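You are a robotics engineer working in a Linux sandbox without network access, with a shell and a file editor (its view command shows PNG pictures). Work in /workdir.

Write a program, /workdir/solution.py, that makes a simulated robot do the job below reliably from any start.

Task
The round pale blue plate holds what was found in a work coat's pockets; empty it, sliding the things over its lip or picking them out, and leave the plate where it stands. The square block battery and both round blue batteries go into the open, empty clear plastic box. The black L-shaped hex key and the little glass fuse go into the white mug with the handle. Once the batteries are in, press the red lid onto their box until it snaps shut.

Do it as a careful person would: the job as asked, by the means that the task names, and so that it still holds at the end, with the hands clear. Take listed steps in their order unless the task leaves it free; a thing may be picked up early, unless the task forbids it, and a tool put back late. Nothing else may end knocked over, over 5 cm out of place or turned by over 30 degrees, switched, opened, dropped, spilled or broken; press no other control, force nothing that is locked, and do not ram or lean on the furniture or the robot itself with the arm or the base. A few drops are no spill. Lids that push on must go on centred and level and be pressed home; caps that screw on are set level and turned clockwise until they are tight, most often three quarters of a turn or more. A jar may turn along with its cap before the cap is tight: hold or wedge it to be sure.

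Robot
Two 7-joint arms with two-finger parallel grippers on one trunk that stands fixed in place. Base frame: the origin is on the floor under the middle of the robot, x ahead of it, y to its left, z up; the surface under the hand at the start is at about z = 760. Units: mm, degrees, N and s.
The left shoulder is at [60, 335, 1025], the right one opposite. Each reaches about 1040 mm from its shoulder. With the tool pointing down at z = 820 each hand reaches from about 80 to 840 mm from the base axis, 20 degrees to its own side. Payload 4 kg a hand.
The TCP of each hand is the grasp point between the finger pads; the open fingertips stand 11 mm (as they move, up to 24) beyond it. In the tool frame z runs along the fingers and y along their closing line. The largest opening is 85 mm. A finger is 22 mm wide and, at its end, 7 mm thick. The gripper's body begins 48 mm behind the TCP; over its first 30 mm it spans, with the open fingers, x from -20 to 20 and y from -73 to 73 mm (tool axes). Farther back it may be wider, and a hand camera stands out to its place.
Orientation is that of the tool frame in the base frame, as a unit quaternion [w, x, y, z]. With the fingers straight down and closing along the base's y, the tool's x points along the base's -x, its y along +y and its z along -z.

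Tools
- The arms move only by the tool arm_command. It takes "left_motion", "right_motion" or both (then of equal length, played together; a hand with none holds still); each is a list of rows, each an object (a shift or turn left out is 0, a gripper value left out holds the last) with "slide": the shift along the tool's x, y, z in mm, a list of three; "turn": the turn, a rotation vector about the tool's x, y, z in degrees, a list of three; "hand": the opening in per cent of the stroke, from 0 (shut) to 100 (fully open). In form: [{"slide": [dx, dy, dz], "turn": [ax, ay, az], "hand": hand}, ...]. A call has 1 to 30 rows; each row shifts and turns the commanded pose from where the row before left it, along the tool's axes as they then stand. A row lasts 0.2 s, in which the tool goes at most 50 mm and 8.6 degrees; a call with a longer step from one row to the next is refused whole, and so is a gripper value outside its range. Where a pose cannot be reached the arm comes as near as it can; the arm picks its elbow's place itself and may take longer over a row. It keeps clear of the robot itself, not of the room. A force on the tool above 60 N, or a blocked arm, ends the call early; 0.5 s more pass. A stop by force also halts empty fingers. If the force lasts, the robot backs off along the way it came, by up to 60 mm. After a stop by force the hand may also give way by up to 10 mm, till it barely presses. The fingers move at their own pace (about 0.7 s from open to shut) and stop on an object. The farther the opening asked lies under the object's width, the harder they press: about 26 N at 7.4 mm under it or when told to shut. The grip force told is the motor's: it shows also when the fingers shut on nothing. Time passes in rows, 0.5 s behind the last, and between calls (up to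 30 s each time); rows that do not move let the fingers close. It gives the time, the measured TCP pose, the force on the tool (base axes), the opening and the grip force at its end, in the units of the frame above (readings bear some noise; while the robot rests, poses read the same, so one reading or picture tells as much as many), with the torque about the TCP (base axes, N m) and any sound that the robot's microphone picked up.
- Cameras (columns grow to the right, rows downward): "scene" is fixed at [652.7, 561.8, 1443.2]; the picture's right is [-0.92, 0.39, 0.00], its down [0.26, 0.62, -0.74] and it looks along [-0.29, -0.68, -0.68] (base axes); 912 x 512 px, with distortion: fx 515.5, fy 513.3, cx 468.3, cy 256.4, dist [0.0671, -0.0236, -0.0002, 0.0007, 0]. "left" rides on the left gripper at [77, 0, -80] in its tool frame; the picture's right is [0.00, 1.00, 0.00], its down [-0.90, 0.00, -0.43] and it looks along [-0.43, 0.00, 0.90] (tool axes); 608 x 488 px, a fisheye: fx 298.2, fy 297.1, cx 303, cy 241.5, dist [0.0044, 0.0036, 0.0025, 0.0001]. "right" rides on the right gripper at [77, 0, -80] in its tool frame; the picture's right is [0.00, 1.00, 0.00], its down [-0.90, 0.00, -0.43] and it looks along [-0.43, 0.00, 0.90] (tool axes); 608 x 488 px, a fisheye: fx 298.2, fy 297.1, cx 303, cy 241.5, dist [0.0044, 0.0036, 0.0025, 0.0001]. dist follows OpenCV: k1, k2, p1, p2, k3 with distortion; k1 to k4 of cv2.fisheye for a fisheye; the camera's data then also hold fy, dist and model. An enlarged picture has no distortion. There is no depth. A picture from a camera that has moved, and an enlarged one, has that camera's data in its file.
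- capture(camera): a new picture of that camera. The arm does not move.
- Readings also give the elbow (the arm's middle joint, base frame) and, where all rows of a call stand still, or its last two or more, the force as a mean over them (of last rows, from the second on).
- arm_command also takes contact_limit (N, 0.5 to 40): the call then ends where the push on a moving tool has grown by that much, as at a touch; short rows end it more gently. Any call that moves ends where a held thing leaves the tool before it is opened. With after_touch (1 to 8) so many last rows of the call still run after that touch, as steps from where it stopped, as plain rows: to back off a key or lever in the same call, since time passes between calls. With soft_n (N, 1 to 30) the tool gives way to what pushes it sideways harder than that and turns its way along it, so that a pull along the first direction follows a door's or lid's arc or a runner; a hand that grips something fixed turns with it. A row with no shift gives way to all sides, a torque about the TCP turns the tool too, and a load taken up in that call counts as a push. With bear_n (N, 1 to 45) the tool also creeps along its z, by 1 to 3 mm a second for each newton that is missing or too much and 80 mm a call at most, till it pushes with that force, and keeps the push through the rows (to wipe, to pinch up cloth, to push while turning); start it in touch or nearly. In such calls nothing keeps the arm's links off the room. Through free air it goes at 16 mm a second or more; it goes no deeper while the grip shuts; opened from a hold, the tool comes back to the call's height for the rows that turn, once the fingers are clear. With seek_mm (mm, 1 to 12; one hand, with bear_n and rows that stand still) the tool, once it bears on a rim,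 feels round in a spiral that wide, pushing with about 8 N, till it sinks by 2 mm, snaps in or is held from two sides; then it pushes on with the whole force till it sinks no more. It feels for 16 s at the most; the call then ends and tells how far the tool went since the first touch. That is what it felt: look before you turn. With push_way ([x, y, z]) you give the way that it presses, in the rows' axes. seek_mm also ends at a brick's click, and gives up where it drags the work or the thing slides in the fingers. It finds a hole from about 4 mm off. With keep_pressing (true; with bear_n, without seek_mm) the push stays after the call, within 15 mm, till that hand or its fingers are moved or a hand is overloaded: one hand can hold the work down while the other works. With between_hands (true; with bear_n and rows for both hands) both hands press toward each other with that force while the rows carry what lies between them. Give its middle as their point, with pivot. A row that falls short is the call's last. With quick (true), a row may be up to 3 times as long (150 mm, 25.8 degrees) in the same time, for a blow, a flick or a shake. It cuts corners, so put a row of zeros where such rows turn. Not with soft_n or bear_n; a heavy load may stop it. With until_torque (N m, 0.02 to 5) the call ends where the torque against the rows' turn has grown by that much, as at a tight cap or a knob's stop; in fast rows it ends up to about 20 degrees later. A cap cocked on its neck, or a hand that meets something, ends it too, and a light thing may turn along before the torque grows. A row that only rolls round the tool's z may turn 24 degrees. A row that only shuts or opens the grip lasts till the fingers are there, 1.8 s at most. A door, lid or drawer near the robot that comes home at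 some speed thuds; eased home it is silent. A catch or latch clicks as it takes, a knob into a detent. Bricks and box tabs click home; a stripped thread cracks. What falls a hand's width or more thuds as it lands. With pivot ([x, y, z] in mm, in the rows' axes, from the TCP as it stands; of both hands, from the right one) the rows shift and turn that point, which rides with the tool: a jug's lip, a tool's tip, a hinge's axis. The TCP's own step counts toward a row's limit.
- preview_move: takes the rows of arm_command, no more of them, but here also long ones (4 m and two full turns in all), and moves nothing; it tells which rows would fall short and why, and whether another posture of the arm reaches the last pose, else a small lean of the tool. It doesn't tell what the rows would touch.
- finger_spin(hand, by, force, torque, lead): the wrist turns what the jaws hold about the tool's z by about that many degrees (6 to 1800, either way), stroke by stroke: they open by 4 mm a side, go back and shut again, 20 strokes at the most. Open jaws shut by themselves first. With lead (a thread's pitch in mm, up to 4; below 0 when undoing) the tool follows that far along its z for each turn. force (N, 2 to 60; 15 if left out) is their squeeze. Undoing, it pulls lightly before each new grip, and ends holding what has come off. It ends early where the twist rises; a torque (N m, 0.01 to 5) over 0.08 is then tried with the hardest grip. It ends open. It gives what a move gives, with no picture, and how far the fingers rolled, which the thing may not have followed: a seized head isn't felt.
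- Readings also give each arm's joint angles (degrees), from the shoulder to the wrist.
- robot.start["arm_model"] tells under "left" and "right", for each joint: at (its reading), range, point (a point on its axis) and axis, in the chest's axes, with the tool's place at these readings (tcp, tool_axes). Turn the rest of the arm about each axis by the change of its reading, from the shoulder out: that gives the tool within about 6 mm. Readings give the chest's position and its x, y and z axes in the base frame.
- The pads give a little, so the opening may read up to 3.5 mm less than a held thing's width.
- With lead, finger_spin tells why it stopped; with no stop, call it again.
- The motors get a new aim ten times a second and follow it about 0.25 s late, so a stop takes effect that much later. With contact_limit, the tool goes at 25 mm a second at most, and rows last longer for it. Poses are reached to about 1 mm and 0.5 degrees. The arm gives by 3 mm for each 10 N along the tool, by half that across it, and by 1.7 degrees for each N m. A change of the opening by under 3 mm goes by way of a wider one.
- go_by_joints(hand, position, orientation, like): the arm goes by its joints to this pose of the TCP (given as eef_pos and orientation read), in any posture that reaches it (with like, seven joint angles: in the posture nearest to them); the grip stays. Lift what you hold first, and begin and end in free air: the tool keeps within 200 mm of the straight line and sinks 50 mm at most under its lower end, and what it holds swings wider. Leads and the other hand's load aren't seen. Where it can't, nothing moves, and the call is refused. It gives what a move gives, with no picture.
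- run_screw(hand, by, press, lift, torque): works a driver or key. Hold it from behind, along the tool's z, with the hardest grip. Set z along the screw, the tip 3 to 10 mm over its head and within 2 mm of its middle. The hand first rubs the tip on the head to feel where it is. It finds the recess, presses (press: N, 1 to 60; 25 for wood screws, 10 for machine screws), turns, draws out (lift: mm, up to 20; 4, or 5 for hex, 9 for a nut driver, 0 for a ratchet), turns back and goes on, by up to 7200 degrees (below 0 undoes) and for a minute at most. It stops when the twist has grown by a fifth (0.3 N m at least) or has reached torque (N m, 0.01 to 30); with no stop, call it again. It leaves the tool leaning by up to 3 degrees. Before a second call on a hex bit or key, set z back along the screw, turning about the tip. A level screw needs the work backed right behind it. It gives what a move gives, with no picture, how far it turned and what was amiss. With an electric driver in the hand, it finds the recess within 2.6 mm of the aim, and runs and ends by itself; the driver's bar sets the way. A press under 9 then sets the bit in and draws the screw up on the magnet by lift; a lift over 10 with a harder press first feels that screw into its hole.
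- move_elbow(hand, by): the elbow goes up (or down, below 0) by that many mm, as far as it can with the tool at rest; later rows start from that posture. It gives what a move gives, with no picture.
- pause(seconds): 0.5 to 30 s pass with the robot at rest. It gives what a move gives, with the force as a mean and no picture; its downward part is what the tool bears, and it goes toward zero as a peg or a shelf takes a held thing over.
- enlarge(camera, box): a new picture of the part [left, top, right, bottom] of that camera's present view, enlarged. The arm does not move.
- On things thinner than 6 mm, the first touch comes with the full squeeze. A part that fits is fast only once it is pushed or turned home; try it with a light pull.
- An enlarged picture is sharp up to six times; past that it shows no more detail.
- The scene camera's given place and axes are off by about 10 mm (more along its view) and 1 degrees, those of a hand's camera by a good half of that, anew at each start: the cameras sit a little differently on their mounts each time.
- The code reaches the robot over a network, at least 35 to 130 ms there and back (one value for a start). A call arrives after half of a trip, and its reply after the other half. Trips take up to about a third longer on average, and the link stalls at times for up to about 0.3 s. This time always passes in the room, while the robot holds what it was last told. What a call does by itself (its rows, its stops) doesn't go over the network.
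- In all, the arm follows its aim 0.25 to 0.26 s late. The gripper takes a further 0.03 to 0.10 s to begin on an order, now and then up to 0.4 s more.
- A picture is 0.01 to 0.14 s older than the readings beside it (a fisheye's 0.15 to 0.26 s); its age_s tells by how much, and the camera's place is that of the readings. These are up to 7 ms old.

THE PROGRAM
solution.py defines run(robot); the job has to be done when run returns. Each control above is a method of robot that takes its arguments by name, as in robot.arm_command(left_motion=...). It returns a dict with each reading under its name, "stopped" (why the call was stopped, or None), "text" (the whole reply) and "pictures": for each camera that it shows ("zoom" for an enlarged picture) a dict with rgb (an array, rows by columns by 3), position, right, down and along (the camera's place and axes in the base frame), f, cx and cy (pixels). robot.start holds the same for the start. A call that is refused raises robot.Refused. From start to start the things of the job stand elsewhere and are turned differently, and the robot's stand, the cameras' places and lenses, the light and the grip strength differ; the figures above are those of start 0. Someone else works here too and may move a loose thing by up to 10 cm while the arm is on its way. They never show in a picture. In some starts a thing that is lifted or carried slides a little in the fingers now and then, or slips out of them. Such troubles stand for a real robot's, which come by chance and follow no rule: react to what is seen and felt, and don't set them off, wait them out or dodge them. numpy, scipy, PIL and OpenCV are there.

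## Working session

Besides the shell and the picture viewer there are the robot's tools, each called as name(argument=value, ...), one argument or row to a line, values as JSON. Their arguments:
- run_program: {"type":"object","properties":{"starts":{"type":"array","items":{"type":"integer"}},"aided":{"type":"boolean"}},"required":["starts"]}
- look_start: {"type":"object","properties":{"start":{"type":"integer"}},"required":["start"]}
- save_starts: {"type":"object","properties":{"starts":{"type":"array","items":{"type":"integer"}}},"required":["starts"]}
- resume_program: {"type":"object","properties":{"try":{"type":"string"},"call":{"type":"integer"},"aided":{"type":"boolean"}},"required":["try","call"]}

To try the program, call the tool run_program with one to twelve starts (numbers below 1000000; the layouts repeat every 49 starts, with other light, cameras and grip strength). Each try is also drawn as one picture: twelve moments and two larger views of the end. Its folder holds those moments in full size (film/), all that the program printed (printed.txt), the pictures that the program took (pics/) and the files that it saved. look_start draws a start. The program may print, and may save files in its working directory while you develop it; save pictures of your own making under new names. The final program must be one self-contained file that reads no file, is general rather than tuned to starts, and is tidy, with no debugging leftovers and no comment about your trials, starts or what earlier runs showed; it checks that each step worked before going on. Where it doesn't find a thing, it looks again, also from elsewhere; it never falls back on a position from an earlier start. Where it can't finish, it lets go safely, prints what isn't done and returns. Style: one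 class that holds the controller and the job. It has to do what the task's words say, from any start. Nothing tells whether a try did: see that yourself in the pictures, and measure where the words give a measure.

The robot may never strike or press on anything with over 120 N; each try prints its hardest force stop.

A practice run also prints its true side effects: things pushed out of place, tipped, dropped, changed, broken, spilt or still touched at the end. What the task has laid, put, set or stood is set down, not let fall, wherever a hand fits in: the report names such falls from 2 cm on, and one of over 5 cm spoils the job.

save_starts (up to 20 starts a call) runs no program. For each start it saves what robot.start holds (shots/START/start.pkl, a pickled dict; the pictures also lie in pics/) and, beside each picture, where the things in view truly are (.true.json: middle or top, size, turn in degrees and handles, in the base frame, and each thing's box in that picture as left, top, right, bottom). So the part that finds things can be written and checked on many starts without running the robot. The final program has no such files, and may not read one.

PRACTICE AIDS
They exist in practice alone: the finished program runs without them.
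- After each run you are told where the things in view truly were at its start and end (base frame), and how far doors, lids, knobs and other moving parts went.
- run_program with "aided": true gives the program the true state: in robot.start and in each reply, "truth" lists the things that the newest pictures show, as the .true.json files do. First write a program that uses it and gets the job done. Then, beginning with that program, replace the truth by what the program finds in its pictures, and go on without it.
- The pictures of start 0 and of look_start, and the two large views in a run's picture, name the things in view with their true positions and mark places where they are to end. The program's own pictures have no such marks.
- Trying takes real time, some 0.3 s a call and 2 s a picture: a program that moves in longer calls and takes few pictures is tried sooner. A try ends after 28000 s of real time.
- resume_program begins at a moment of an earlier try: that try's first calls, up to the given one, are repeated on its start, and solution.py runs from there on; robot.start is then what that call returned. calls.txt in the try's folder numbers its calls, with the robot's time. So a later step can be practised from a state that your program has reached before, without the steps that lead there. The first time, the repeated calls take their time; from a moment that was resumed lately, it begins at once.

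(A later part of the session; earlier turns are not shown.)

```bash
cd /workdir/runs; for r in 0{28,29,30,31,32,37,38,40,41}_*; do [ -f $r/log.txt ] && echo "$r $(grep -h 'arrived \(fuse\|key\)' $r/log.txt | sed -E 's/.*arrived (.)[a-z]* (.).*mug.: (np.int64\()?([0-9]+).*/\1\2\4/' | tr '\n' ' ')"; done | paste - - - | cut -c1-200
```

```text
028_start1 fT159 kT634 	028_start10 fT158 kT426 	029_start104 fT241 kT865 
029_start154 fT227 kT563 	029_start2 fT150 kT460 	029_start205 fT173 kT746 
029_start256 fT162 kT756 	029_start54 fT265 kT675 	030_start12 fF0 fT141 kF121 
030_start20 fT151 kF156 kT667 	030_start25 fT212 kT554 	030_start4 fF2 fT323 kT572 
031_start1003 fT183 kT712 	031_start1010 fT154 kT297 	031_start1017 fT182 kT613 
031_start1031 fT192 kT724 	031_start1038 fT149 kT673 	031_start1045 fT226 kT556 
031_start1052 fT174 kT858 	031_start1059 fT164 kT541 	031_start1066 fT189 kT736 
031_start1080 fT131 kT499 	031_start1087 fT151 kT448 	031_start1094 fT213 kT906 
032_start20 	032_start25 	032_start3 
032_start4 	037_start1 fT194 kF184 	037_start12 fF0 fT133 kT615 
037_start29 fT189 kF214 kF206 kT408 	037_start7 fF0 fT215 kF185 kF182 kF176 	038_start2010 fT266 kT443 
038_start2012 fT196 kT504 	038_start2014 fT149 kT585 	038_start2018 fT170 kT712 
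038_start2020 fT208 kF236 	038_start2022 fT163 kT390 	038_start2024 fT269 kT863 
038_start2026 fT251 kT547 	038_start2028 fT194 kT317 	038_start2030 fT169 kT589 
038_start2032 fT111 kT572 	038_start7 fT181 kT431 	040_start2020 fT183 kF171 kF181 kF189 kF176 kF173 kF185 
040_start24 fT132 kT425 	040_start4 fF17 fT291 kF289 kF290 kF293 kF285 kF286 kF284 kF312 	040_start8 fT140 kT440 
041_start14 fT184 kF178 kT539 	041_start2020 fT298 kF307 kT657 	041_start35 fT147 kF156 kT549 
041_start4 fT266 kF305 kT549 		
```

```bash
cd /workdir/runs; for r in 040_* 041_*; do echo $r; awk '/# locate key/{exit} /^!/{print p2; print p1; print} {p2=p1;p1=$0}' $r/log.txt | sed 's/np.int64//; s/the force on the tool changed.*/T/; s/  */ /g' | uniq | cut -c1-170; done; for r in 040_*; do awk '/pick_lid/{k=1} k&&/^!/{print}' $r/log.txt | cut -c1-150; done
```

```text
040_start2020
 174.2 l take<take [378.3 -3.2 834.5] [90 0 0] w 16.4 g 1.5 Fz -0.2 
 175.4 l grip<holds [378.2 -3.2 834.1] [90 0 0] w 10.1 g 0.0 Fz 0.9 the held thing left the tool; the commanded p
! lost block [378.2 -3.2 834.1] 10.1 ['take', 'take']
 176.5 l grip<let_go [378.3 -3.1 834.1] [90 0 0] w 35.8 g 0.0 Fz 0.0 
 177.9 l give_up<take [378.5 -2.9 893.9] [90 0 0] w 35.8 g 0.0 Fz 0.2 
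! pick False
040_start24
040_start4
 232.1 r swing<carry [ 463.8 -336. 930.9] [-90 20 0] w 2.1 g 0.1 Fz 0.6 the held thing left the tool; the commanded p
 232.9 r grip<holds [ 465.5 -333.5 931.1] [-90 20 0] w 2.1 g 0.0 Fz 0.0 
! lost fuse [ 465.5 -333.5 931.1] 2.1 ['carry', 'aim_at_mug']
 232.9 r grip<holds [ 465.5 -333.5 931.1] [-90 20 0] w 2.1 g 0.0 Fz 0.0 
! lost fuse [ 465.5 -333.5 931.1] 2.1 ['carry', 'aim_at_mug']
! put_fuse_in_mug False
 235.6 r swing<look_down [ 403.7 -370.9 924.5] [-90 20 0] w 85.1 g 0.1 Fz 0.1 
# update 34_arrived_r mug True [ 404.6 -327.6 854.5] 0.0 tilt 0.0 share 1.00 moved 1.7 err [-1.6 0.8] 0.0 tilt 0 z [760.0, 855.0]
! arrived fuse False {'box': 1544, 'mug': (17)}
 254.7 r swing<look_down [ 527. -264.4 914.5] [-90 20 0] w 85.1 g 0.1 Fz 0.4 
 255.6 r look_down<look_twice [ 525.9 -264.8 889.8] [-90 20 0] w 85.1 g 0.0 Fz -0.5 
! locate fuse 35 4 [ 4.7 -295.5 3.1] (32.0, 6.3, 6.3) 51 score 0.82 cost 0.7 clash -0.0 pitch 20 err [ 3.1 -0.3] -0.5 tilt 30 z [759.0, 767.0]
040_start8
 175.9 l swing<carry [ 380.2 -103. 915.4] [90 0 0] w 9.0 g 0.0 Fz -0.4 the held thing left the tool; the commanded p
 176.7 l grip<holds [ 380.1 -103.1 915.4] [90 0 0] w 9.0 g 0.1 Fz -0.4 
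! lost block [ 380.1 -103.1 915.4] 9.0 ['carry', 'put_in_box']
 176.7 l grip<holds [ 380.1 -103.1 915.4] [90 0 0] w 9.0 g 0.1 Fz -0.4 
! lost block [ 380.1 -103.1 915.4] 9.0 ['carry', 'put_in_box']
! put_in_box False
 183.7 l look_down<arrived [440.9 285.2 894.4] [90 20 0] w 85.3 g 0.1 Fz -0.6 
# update 29_arrived_l box True [439.9 240.5 826.6] 90.1 tilt 0.0 share 1.00 moved 0.2 err [-0.5 -0.1] 0.1 tilt 0 z [766.0, 827.0]
! arrived block False {'box': 852, 'mug': 0.0}
041_start14
041_start2020
041_start35
041_start4
```

```bash
cd /workdir; ls dev; cat dev/build.sh; wc -l dev/p_*.py
```

```text
__pycache__
base.py
base2.py
build.sh
built.py
cal0.py
cal1.py
data.py
e1.py
e10.py
e11.py
e12.py
e13.py
e14.py
e15.py
e16.py
e2.py
e3.py
e4.py
e5.py
e6.py
e7.py
e8.py
e9.py
fault.sh
k1.py
k2.py
k3.py
k4.py
kin.py
mont.py
off.py
p_head.py
p_job.py
p_move.py
p_see0.py
p_see1.py
p_see2.py
p_vis.py
par.txt
t1.py
t10.py
t11.py
t12.py
t13.py
t14.py
t15.py
t16.py
t17.py
t2.py
t3.py
t4.py
t5.py
t6.py
t7.py
t8.py
t9.py
tile.py
wf.py
wrap_aided.py
wrap_fault.py
wrap_log.py
wrap_res.py
wrap_turn.py
#!/bin/sh
cd /workdir/dev; cat p_head.py p_vis.py p_move.py p_see0.py p_see1.py p_see2.py p_job.py "$@" > ../solution.py; python -m py_compile ../solution.py; rm -rf ../__pycache__; wc -l ../solution.py
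  172 dev/p_head.py
  411 dev/p_job.py
  162 dev/p_move.py
   74 dev/p_see0.py
   40 dev/p_see1.py
  217 dev/p_see2.py
  198 dev/p_vis.py
 1274 total
```

```bash
cd /workdir/dev; cat p_head.py p_vis.py p_move.py
```

```text
"""Empty the pocket plate: batteries into the box, fuse and key into the mug, lid onto the box.

Units are mm, degrees and N in the base frame. A tool attitude is (yaw, pitch): at (0, 0) the
fingers point down and the camera is on the robot's side; a positive pitch raises the camera.
"""
from itertools import combinations, product
from types import SimpleNamespace

import cv2
import numpy as np
from scipy.optimize import least_squares
from scipy.spatial.transform import Rotation

TABLE = 760.0
CLEAR = TABLE + 155             # the TCP's height on its ways over the bench
UP = np.array([0.0, 0.0, 1.0])
SIDE = {'left': 1, 'right': -1}
STROKE = 85.0
TIP = 24.0                      # from the TCP to the ends of nearly shut fingers
FINGER = 11.0                   # half of a finger's width
SHOULDER = np.array([60.0, 335.0, 1025.0])
UPPER_ARM, FOREARM, WRIST = 420.8, 314.3, 309.5
MAST = 150.0                    # how far the wrist stays from the mast between the arms
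EASY_JOINTS = np.array([165, 118, 165, 138, 165, 108, 160])
EASY_YAW = 115.0                # the middle of the left wrist's range; the right one's is the opposite
CAMERA = np.array([77.0, 0.0, -80.0])

# Shapes of the things; heights count from what they stand on.
PLATE = SimpleNamespace(radius=113.0, rim=28.0, floor=4.3, flat=65.0, slope=0.48)
MUG = SimpleNamespace(radius=39.8, rim=95.0, floor=7.0, handle=70.0)
BOX = SimpleNamespace(length=161.2, width=90.0, corner=26.5, rim=60.6, floor=4.0)
LID = SimpleNamespace(length=171.5, width=98.0, corner=32.0, top=27.0, recess=23.0, skirt=10.0,
                      border=12.0, pinch=42.5, seated=4.6, tab=3.5)
BLOCK = (48.0, 26.0, 18.0)
CELL = (50.0, 14.0, 14.0)
FUSE = (32.0, 6.3, 6.3)
KEY = (95.0, 36.0, 5.0)
PROP = SimpleNamespace(bend=52.0, slope=22.0, grip=22.0)    # the key as it lies over the plate's lip
NAMES = {'cell': 'the round batteries', 'block': 'the block battery', 'fuse': 'the glass fuse',
         'key': 'the hex key'}
HOMES = {'cell': 'box', 'block': 'box', 'fuse': 'mug', 'key': 'mug'}
SURE = 0.6                      # share of an outline that has to lie on edges


def heading(yaw):
    """Level unit vector that is turned by yaw from the x axis."""
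    return np.array([np.cos(np.radians(yaw)), np.sin(np.radians(yaw)), 0.0])


def spin(yaw, pitch=0.0, roll=0.0):
    return Rotation.from_euler('ZYX', [yaw, pitch, roll], degrees=True).as_matrix()


def attitude(yaw, pitch=0.0, roll=0.0):
    """The tool's axes, as columns."""
    return spin(yaw, pitch, roll) @ np.diag([-1.0, 1.0, -1.0])


def angles_of(axes):
    """Yaw, pitch and roll of the tool's axes."""
    return Rotation.from_matrix(axes @ attitude(0)).as_euler('ZYX', degrees=True)


def easy_yaw(hand, yaw):
    """The yaw or its opposite, whichever keeps the wrist farther from its stops."""
    return nearest(yaw, SIDE[hand] * EASY_YAW, 180)


def nearest(angle, to, period=360.0):
    """The angle, give or take whole periods, that lies nearest to another."""
    return to + (angle - to + period / 2) % period - period / 2


def at_height(point, z):
    return np.array([point[0], point[1], z], float)


def level_span(vectors):
    return np.hypot(vectors[..., 0], vectors[..., 1])


def apart(a, b):
    """Level distance between two points."""
    return float(np.hypot(a[0] - b[0], a[1] - b[1]))


def on_plane(eye, directions, z):
    """Where lines from an eye reach a height."""
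    return eye + directions * (z - eye[2]) / directions[..., 2:]


def lattice(*spans):
    """All combinations of the given coordinates, one point to a row."""
    return np.stack(np.meshgrid(*spans, indexing='ij'), -1).reshape(-1, len(spans)).astype(float)


def floor_grid(middle, reach, step):
    """A level square of points round a middle; its rows run along x, its columns along y."""
    span = np.arange(-round(reach / step), round(reach / step) + 1) * step
    return (middle + lattice(span, span, [0])).reshape(len(span), len(span), 3)


def posture(hand, place, angles):
    """Joint angles for a tool pose with the elbow at its highest, and the span up to the wrist."""
    side, axes = SIDE[hand], attitude(*angles)
    reach = place - WRIST * axes[:, 2] - SHOULDER * [1, side, 1]
    span = np.linalg.norm(reach)
    cosines = [(span ** 2 + UPPER_ARM ** 2 - FOREARM ** 2) / (2 * UPPER_ARM * span),
               (span ** 2 - UPPER_ARM ** 2 - FOREARM ** 2) / (2 * UPPER_ARM * FOREARM)]
    rise, elbow = np.degrees(np.arccos(np.clip(cosines, -1, 1)))
    bearing = np.degrees(np.arctan2(reach[1], reach[0]))
    lean = np.degrees(np.arccos(reach[2] / span)) - rise
    wrist = spin(bearing, lean + elbow).T @ axes @ spin(180)
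    twist, bend, roll = Rotation.from_matrix(wrist).as_euler('ZYZ', degrees=True)
    if abs(twist) > 90:
        twist, bend, roll = nearest(twist, 0, 180), -bend, nearest(roll + 180, 0)
    return np.array([-side * bearing, lean, 0, elbow, side * twist, bend, side * roll]), span


def strain(hand, place, angles):
    """By how far a pose lies outside the arm's comfortable reach."""
    joints, span = posture(hand, place, angles)
    near_mast = max(0.0, MAST - level_span(place - WRIST * attitude(*angles)[:, 2]))
    return max(0.0, span - 720) + near_mast + 3 * np.maximum(0, np.abs(joints) - EASY_JOINTS).sum()


def clash(place, angles, opening, points):
    """How far the deepest of the points reaches into the room that the hand and its camera need."""
    axes, half = attitude(*angles), opening / 2
    lowest = place[2] + TIP * axes[2, 2] - FINGER * abs(axes[2, 0])
    local = (points - place) @ axes
    local = local[(points[:, 2] > lowest) | (local[:, 2] < 0)]
    behind = TIP - local[:, 2]
    gaps = np.maximum(np.abs(local[:, 0]) - np.interp(behind, [35, 36, 72, 100], [FINGER, 22, 22, 40]),
                      np.abs(local[:, 1]) - np.interp(behind, [25, 45, 72], [half + 8, half + 33, 73]))
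    return -np.minimum(gaps - 2.5, np.linalg.norm(local - CAMERA, axis=1) - 30).min(initial=0)


def remount(view, mount):
    """Set a view's camera pose: the one told, with the mount's three shifts and three turns."""
    place, axes = view.told
    view.place = place + axes @ mount[:3]
    view.axes = axes @ Rotation.from_rotvec(mount[3:], degrees=True).as_matrix()


def project(view, points):
    """Pixels of points in a hand camera's fisheye picture."""
    local = (points - view.place) @ view.axes
    off = np.hypot(local[..., 0], local[..., 1]) + 1e-9
    angle = np.arctan2(off, local[..., 2])
    bent = angle * np.polyval([*view.dist[::-1], 1.0], np.minimum(angle, 1.6) ** 2)
    return local[..., :2] * (bent / off)[..., None] * view.focal + view.centre


def rays(view, pixels):
    """Directions in which a hand camera sees the pixels."""
    flat = (pixels - view.centre) / view.focal
    bent = np.linalg.norm(flat, axis=-1) + 1e-9
    angle = bent
    for _ in range(5):
        angle = bent / np.polyval([*view.dist[::-1], 1.0], angle ** 2)
    local = np.concatenate([flat * (np.sin(angle) / bent)[..., None], np.cos(angle)[..., None]], -1)
    return local @ view.axes.T


def sample(image, pixels):
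    """Values of an image at an array of pixels, zero outside it."""
    grid = pixels.reshape(-1, pixels.shape[-2], 2).astype(np.float32)
    values = cv2.remap(image, grid, None, cv2.INTER_LINEAR, borderMode=cv2.BORDER_CONSTANT)
    return values.reshape(pixels.shape[:-1] + image.shape[2:])


def unhidden(view):
    """1 where the picture shows the room, 0 where the gripper or the lens's rim hides it."""
    free = np.zeros(view.rgb.shape[:2], np.float32)
    cv2.circle(free, np.rint(view.centre).astype(int), 310, 1.0, -1)
    place, axes = view.tool
    half, tip = view.opening / 2, TIP + 2 - 13 * (view.opening / STROKE) ** 3
    finger = np.array([(13, half - 1, tip), (13, half + 9, tip), (14, half + 19, -8), (20, half + 23, -26),
                       (22, 80, -62), (22, 80, -90), (22, 8, -90), (14, half - 2, -25), (-13, half - 1, -15),
                       (-13, half - 1, tip)])
    for side in (1, -1):
        corners = project(view, place + (finger * [1, side, 1]) @ axes.T)
        cv2.fillPoly(free, [np.rint(corners).astype(np.int32)], 0.0)
    free[-65:] = free[:3] = free[:, :3] = free[:, -3:] = 0
    return free


def disc(width):
    return cv2.getStructuringElement(cv2.MORPH_ELLIPSE, (int(width) | 1,) * 2)


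def tones(view, tint):
    """Measures of colour that do not depend on how bright the light is; 'battery' runs from -1 to 1."""
    logs = np.log(cv2.GaussianBlur(view.rgb.astype(np.float32), (0, 0), 0.6) + 8) - np.float32(tint)
    red, green, blue = cv2.split(logs)
    violet = blue - green - 0.12 * np.maximum(blue - red, 0)
    over_print = disc(8 * view.focal[0] / max(view.place[2] - TABLE - 30, 100))
    battery = cv2.morphologyEx(cv2.morphologyEx(violet, cv2.MORPH_OPEN, disc(3)), cv2.MORPH_CLOSE, over_print)
    lid = np.clip(red - green + np.minimum(blue - green, 0), 0, 0.6)
    return {'blue': blue - red, 'red': lid, 'grey': -np.abs(blue - red + 0.1),
            'pale': logs.min(axis=2), 'dark': -logs.max(axis=2), 'battery': np.clip((battery - 0.16) / 0.06, -1, 1)}


def outline(tone, length, width, corner, rings=((0, 0),), spacing=4.0):
    """A rounded block as rings of (height, inset), with the tone that is stronger inside than round it."""
    points, normals = [], []
    for quarter, (across, along) in enumerate([(length, width), (width, length)] * 2):
        straight = np.arange(spacing / 2, along - 2 * corner, spacing) - along / 2 + corner
        arc = np.linspace(0, 90, int(corner * np.pi / 2 / spacing) + 2)[:-1]
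        outward = np.array([heading(0)] * len(straight) + [heading(angle) for angle in arc])
        core = np.c_[np.full(len(outward), across / 2 - corner),
                     np.r_[straight, np.full(len(arc), along / 2 - corner)], np.zeros(len(outward))]
        points.append((core + corner * outward) @ spin(90 * quarter).T)
        normals.append(outward @ spin(90 * quarter).T)
    points, normals = np.vstack(points), np.vstack(normals)
    return SimpleNamespace(tone=tone, normals=normals, yaws=[0] if length == width else range(0, 180, 3),
                           rings=np.array([points + height * UP - inset * normals for height, inset in rings]))


OUTLINES = {
    'plate': outline('blue', 2 * PLATE.radius, 2 * PLATE.radius, PLATE.radius),
    'mug': outline('pale', 2 * MUG.radius, 2 * MUG.radius, MUG.radius, ((0, 0), (5 - MUG.rim, 1)), 3),
    'box': outline('pale', BOX.length, BOX.width, BOX.corner),
    'lid': outline('red', LID.length, LID.width, LID.corner, ((0, 4), (-1.2, 1.2), (-4, 0), (-16, 0))),
}


BATTERIES = [('cell', CELL, outline('battery', 39, 14, 1, ((0, 0), (5, 2), (-5, 2)), 2.5)),
             ('block', (26, 18, 48), outline('battery', 26, 18, 2, ((21, 0), (-24, 0)), 2.5)),
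             ('block', (48, 26, 18), outline('battery', 45, 26, 2, ((9, 0), (-9, 0)), 2.5)),
             ('block', (48, 18, 26), outline('battery', 45, 18, 2, ((13, 0), (-13, 0)), 2.5))]


def stroke(start, end, flank, ends_there):
    """Points and weights that add up to 1 along a thin line, and to less if it is wider or runs on."""
    spine = np.linspace([*start, 0], [*end, 0], 8)
    along = (spine[-1] - spine[0]) / np.linalg.norm(spine[-1] - spine[0])
    across = np.cross(UP, along)
    points = [spine + offset * across for offset in (1, -1, flank, -flank)]
    points.append(spine[-1] + np.linspace(5, 9, 8)[:, None] * along)
    return np.vstack(points), np.repeat([0.5, 0.5, -0.5, -0.5, -0.8 * ends_there], 8) / 8


def key_strokes(side):
    """The hex key round the middle of its long leg; the bend lies ahead, the short leg to one side."""
    half = KEY[0] / 2
    return [stroke((-3, 0), (2 - half, 0), 6, True), stroke((0, 0), (half - 11, 0), 6, False),
            stroke((half - 2.5, 9 * side), (half - 2.5, (KEY[1] - 5) * side), 6, True)]


SHAFTS = {'fuse': outline('dark', FUSE[0], 6.8, 1, spacing=2.5), 'key': outline('dark', KEY[0], 5.5, 1, spacing=2.5)}
STROKES = {'fuse': {1: [stroke((3 * end, 0), (14.5 * end, 0), 6.5, True) for end in (1, -1)]},
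           'key': {side: key_strokes(side) for side in (1, -1)}}


def stand_out(chart, seen, level, width=13):
    """0 to 1: how far a map rises above its surroundings in narrow marks, measured by a level."""
    around = cv2.morphologyEx(np.where(seen, chart, 99), cv2.MORPH_OPEN, disc(width))
    return np.tanh(np.maximum(chart - around, 0) / level)


def rating(parts):
    """How well all strokes of a figure match."""
    return (np.mean(parts, axis=0) + np.min(parts, axis=0)) / 2


def correlate(chart, points, weights):
    """For each cell of a map, the weighted sum of the cells that lie at the points from it."""
    cells = np.rint(points[:, :2]).astype(int)
    low = np.minimum(cells.min(axis=0), 0)
    kernel = np.zeros(np.maximum(cells.max(axis=0), 0) - low + 1, np.float32)
    np.add.at(kernel, tuple((cells - low).T), weights)
    return cv2.filter2D(chart, -1, kernel, anchor=(-low[1], -low[0]), borderType=cv2.BORDER_CONSTANT)


def chart(views, images, grid):
    """The mean of what the views' images show at the grid's points."""
    pixels = [project(view, grid) for view in views]
    seen = [sample(view.free, at) for view, at in zip(views, pixels)]
    total = sum(sample(image, at) * part for image, at, part in zip(images, pixels, seen))
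    return total / np.maximum(sum(seen), 1e-3)


def yaw_of(axes):
    return float(np.degrees(np.arctan2(axes[1, 0], axes[0, 0])))


def silhouette(shape, at, axes, eye):
    """Points and outward normals of the edge that a shape shows to an eye."""
    eye = (eye - at) @ axes
    flat = eye + (shape.rings - eye) * (eye[2] / (eye[2] - shape.rings[..., 2:]))
    outermost = np.argmax(np.sum(flat * shape.normals, axis=2), axis=0)
    return at + shape.rings[outermost, np.arange(len(outermost))] @ axes.T, shape.normals @ axes.T


def scan_outline(views, shape, middle, reach):
    """The place at the middle's height and the yaw at which a level outline meets the most edges."""
    step, size = 2.0, np.linalg.norm(shape.rings[0], axis=1).max() + 2
    grid = floor_grid(middle, reach + size, step)
    field, count = np.zeros((2, *grid.shape[:2]), np.float32), 0.5
    for view in views:
        pixels = project(view, grid)
        slope = -np.array(np.gradient(cv2.GaussianBlur(sample(view.tones[shape.tone], pixels), (0, 0), 0.8)))
        seen = cv2.erode(sample(view.free, pixels), None)
        field += seen * slope / (np.hypot(*slope) + 0.05)
        count = count + seen
    field, near, finds = np.float32(field / count), np.linalg.norm(grid - middle, axis=2) <= reach, []
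    for yaw in shape.yaws:
        points, normals = shape.rings[0] @ spin(yaw).T / step, shape.normals @ spin(yaw).T
        score = near * sum(correlate(field[axis], points, normals[:, axis]) for axis in (0, 1))
        finds.append((score.max(), grid[np.unravel_index(score.argmax(), score.shape)], yaw))
    return max(finds, key=lambda find: find[0])[1:]


def fit_outline(views, shape, at, axes, freedom, reaches=(5, 3, 2, 2)):
    """Draw a pose to the edges in the views, within its freedom to shift along and turn about its axes.

    Gives the place, the axes and the share of the outline in sight that lies on an edge.
    """
    own = np.kron(np.eye(2), axes)
    change, stiffness = np.zeros(6), own @ np.diag(2.0 / np.square(freedom)) @ own.T
    for reach in reaches:
        rows, gaps, strengths = [], [], []
        for view in views:
            points, normals = silhouette(shape, at, axes, view.place)
            steps = np.linspace(-reach, reach, 33)
            pixels = project(view, points[:, None] + normals[:, None] * steps[:, None])
            slope = -np.gradient(sample(view.tones[shape.tone], pixels), axis=1)
            slope /= np.linalg.norm(pixels[:, 17] - pixels[:, 16], axis=1)[:, None]
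            peak = np.argmax(slope * (1 - 0.4 * (steps / reach) ** 2), axis=1)
            strength = slope[np.arange(len(peak)), peak]
            crest = np.maximum(slope - 0.6 * strength[:, None], 1e-9) * (abs(steps - steps[peak, None]) < 1.5)
            edges = points + normals * (crest @ steps / crest.sum(axis=1))[:, None]
            across = np.cross(edges - view.place, np.cross(axes[:, 2], normals))
            across /= np.linalg.norm(across, axis=1)[:, None]
            seen = sample(view.free, pixels).min(axis=1) > 0.99
            rows.append(np.c_[across, np.radians(np.cross(points - at, across))][seen])
            gaps.append(np.sum(across * (edges - points), axis=1)[seen])
            strengths.append(strength[seen])
        rows, gaps, strengths = np.vstack(rows), np.concatenate(gaps), np.concatenate(strengths)
        step = np.zeros(6)
        for slack in (reach, reach / 2, reach / 4, reach / 4):
            weighted = rows.T * np.clip(strengths / 0.08, 0, 1) / (1 + ((gaps - rows @ step) / slack) ** 2) ** 2
            step = np.linalg.solve(weighted @ rows + stiffness, weighted @ gaps - stiffness @ change)
        change += step
        at, axes = at + step[:3], Rotation.from_rotvec(step[3:], degrees=True).as_matrix() @ axes
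    on_edge = (strengths > 0.03) & (abs(gaps - rows @ step) < 1.2)
    return at, axes, on_edge.sum() / max(len(on_edge), 0.5 * len(shape.normals))


def find_outline(kind, views, middle, reach):
    """The best match for the plate, mug, box or lid within reach of a middle. Only the lid may lie tilted."""
    at, yaw = scan_outline(views, OUTLINES[kind], middle, reach)
    rise, tilt, reaches = (10, 8, (12, 8, 5, 3, 2, 2)) if kind == 'lid' else (3, 0.01, (5, 3, 2, 2))
    at, axes, share = fit_outline(views, OUTLINES[kind], at, spin(yaw), [20, 20, rise, tilt, tilt, 20], reaches)
    return SimpleNamespace(at=at, axes=axes, yaw=yaw_of(axes), share=share)


def body(thing):
    """Points that cover a small thing's top."""
    length, width, height = thing.size
    if thing.kind == 'key':
        flat = np.vstack([lattice(np.arange(0, length, 2.0), [-2.5, 2.5]),
                          lattice([length - 5, length], thing.side * np.arange(0, width - 2, 2.0))]) - [length / 2, 0]
    else:
        flat = lattice(np.linspace(-length / 2, length / 2, 25), np.linspace(-width / 2, width / 2, 7))
    return thing.at + np.c_[flat, np.full(len(flat), height / 2)] @ spin(thing.yaw).T


class Job:
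    """Drives the arms, finds the things in the hand cameras' pictures and does the job."""

    def __init__(self, robot):
        self.robot = robot
        self.reading = dict(robot.start)
        self.snapped = False
        self.mount = {hand: np.zeros(6) for hand in SIDE}
        self.tint = {hand: np.zeros(3) for hand in SIDE}
        self.survey = []
        self.plate = self.box = self.mug = self.lid = self.lid_home = None
        self.contents = {'box': 0.0, 'mug': 0.0}
        self.held = {}
        self.misses = []
        self.leans = []
        self.unseen = []
        self.losses = []

    # ------------------------------------------------------------------ arms

    def call(self, control, **arguments):
        reply = getattr(self.robot, control)(**arguments)
        self.reading.update(reply)
        if any(line.startswith('heard') and 'snap' in line for line in reply['text'].splitlines()):
            self.snapped = True
        return reply

    def place(self, hand):
        return np.array(self.reading[hand + '_eef_pos'], float)

    def axes(self, hand):
        w, x, y, z = self.reading[hand + '_orientation']
        return Rotation.from_quat([x, y, z, w]).as_matrix()

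    def angles(self, hand):
        return angles_of(self.axes(hand))

    def width(self, hand):
        return self.reading[hand + '_width']

    def move_hands(self, goals, step=45.0, **options):
        """Straight moves to {hand: (place, angles)}; gives the reason for a stop, or None."""
        legs = {}
        for hand, (place, angles) in goals.items():
            start = self.angles(hand)
            end = start if angles is None else nearest(np.r_[angles, 0.0][:3], start)
            legs[hand] = place - self.place(hand), start, end
        count = max(max(np.linalg.norm(shift) / step, np.linalg.norm(end - start) / 7.5, 1)
                    for shift, start, end in legs.values())
        count = int(np.ceil(count))
        motions = {}
        for hand, (shift, start, end) in legs.items():
            frames = [attitude(*between) for between in np.linspace(start, end, count + 1)]
            motions[hand] = [{'slide': (a.T @ shift / count).tolist(),
                              'turn': Rotation.from_matrix(a.T @ b).as_rotvec(degrees=True).tolist()}
                             for a, b in zip(frames, frames[1:])]
        for first in range(0, count, 22):
            rows = {hand + '_motion': motion[first:first + 22] for hand, motion in motions.items()}
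            stopped = self.call('arm_command', **rows, **options)['stopped']
            if stopped:
                return stopped
        return None

    def move(self, hand, place, angles=None, **options):
        return self.move_hands({hand: (np.asarray(place, float), angles)}, **options)

    def shift(self, hand, by, **options):
        return self.move(hand, self.place(hand) + by, **options)

    def settle(self, hand, place, angles=None, within=0.9, **options):
        """Move, then trim until the measured place is right; tells whether it got there."""
        if self.move(hand, place, angles, **options):
            return False
        for _ in range(3):
            error = place - self.place(hand)
            if np.linalg.norm(error) < within or self.shift(hand, 0.7 * error):
                break
        return np.linalg.norm(place - self.place(hand)) < within + 2

    def swing(self, hand, place, angles):
        """Go through free air into the elbow-up posture, so that no joint winds up to its stop."""
        x, y, z, w = Rotation.from_matrix(attitude(*angles)).as_quat()
        try:
            return self.call('go_by_joints', hand=hand, position=place.tolist(), orientation=[w, x, y, z],
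                             like=np.clip(posture(hand, place, angles)[0], -170, 170).tolist())['stopped']
        except self.robot.Refused:
            start, end = self.angles(hand), np.r_[angles, 0.0][:3]
            halfway = (nearest(start, [EASY_YAW * SIDE[hand], 0, 0]) + nearest(end, [EASY_YAW * SIDE[hand], 0, 0])) / 2
            return (self.move(hand, (self.place(hand) + place) / 2, halfway, step=35)
                    or self.move(hand, place, angles, step=35))

    def travel(self, hand, place, angles, height=CLEAR, opening=None):
        """Go to a pose by way of a height that clears the bench; tells whether it got there."""
        here = self.place(hand)
        far = apart(here, place) > 25 or abs(nearest(angles[0] - self.angles(hand)[0], 0)) > 20
        if far and here[2] < height - 10 and self.move(hand, at_height(here, height), step=30):
            return False
        if opening is not None and abs(self.width(hand) - opening) > 1.5:
            self.grip(hand, opening)
        if far and self.swing(hand, at_height(place, max(height, place[2])), angles):
            return False
        if (not far or place[2] < height) and self.move(hand, place, angles, step=30):
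            return False
        askew = Rotation.from_matrix(self.axes(hand).T @ attitude(*angles)).magnitude()
        return np.linalg.norm(place - self.place(hand)) < 12 and np.degrees(askew) < 6

    def lower(self, hand, z, past, limit=2.5, step=1.0):
        """Go down, by `past` beyond z at most, until the tool touches; gives the height over z.

        A stop well above z is tried once more, as the force's noise can pass for a touch.
        """
        goal = at_height(self.place(hand), z - past)
        for _ in range(2):
            stopped = self.move(hand, goal, step=step, contact_limit=limit)
            if not stopped or 'left the tool' in stopped or self.place(hand)[2] < z + 1.2:
                break
        return self.place(hand)[2] - z

    def grip(self, hand, opening):
        row = {'hand': float(np.clip(100 * opening / STROKE, 0, 100))}
        self.call('arm_command', **{hand + '_motion': [row]})
        return self.width(hand)

    def take(self, hand, grasp):
        """Shut the fingers and lift a little; tells whether the thing came along, else backs off."""
        self.grip(hand, grasp.squeeze)
        self.held[hand], grasp.felt_at = grasp, self.place(hand)
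        grasp.taken = self.place(hand), self.axes(hand)
        if self.holds(hand):
            self.shift(hand, 20 * UP, step=6)
        return self.holds(hand) or self.give_up(hand, grasp)

    def give_up(self, hand, grasp):
        """Leave a thing and note the grasp as one that failed."""
        self.misses.append(grasp)
        self.let_go(hand, grasp.opening)
        self.shift(hand, 60 * UP, step=15)
        return False

    def holds(self, hand):
        """Whether the fingers, squeezed anew if slack, still have their thing; notes about where it was lost."""
        if hand not in self.held:
            return False
        grasp = self.held[hand]
        if self.reading[hand + '_gripper_force'] < 4:
            self.grip(hand, grasp.squeeze)
        back, grasp.felt_at = grasp.felt_at - self.place(hand), self.place(hand)
        if abs(self.width(hand) - grasp.across) > 2.5 or self.reading[hand + '_gripper_force'] < 4:
            del self.held[hand]
            self.losses.append(at_height(self.place(hand) + back * 90 / max(level_span(back), 180), TABLE))
        return hand in self.held

    def let_go(self, hand, opening):
        self.held.pop(hand, None)
        self.grip(hand, opening)

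    def park(self, hand):
        """Take a hand up and to its own side, out of the other one's way."""
        place = np.array([400.0, 380.0 * SIDE[hand], 1050.0])
        if np.linalg.norm(place - self.place(hand)) > 20:
            self.travel(hand, place, (SIDE[hand] * 90, 0), CLEAR + 50)
```

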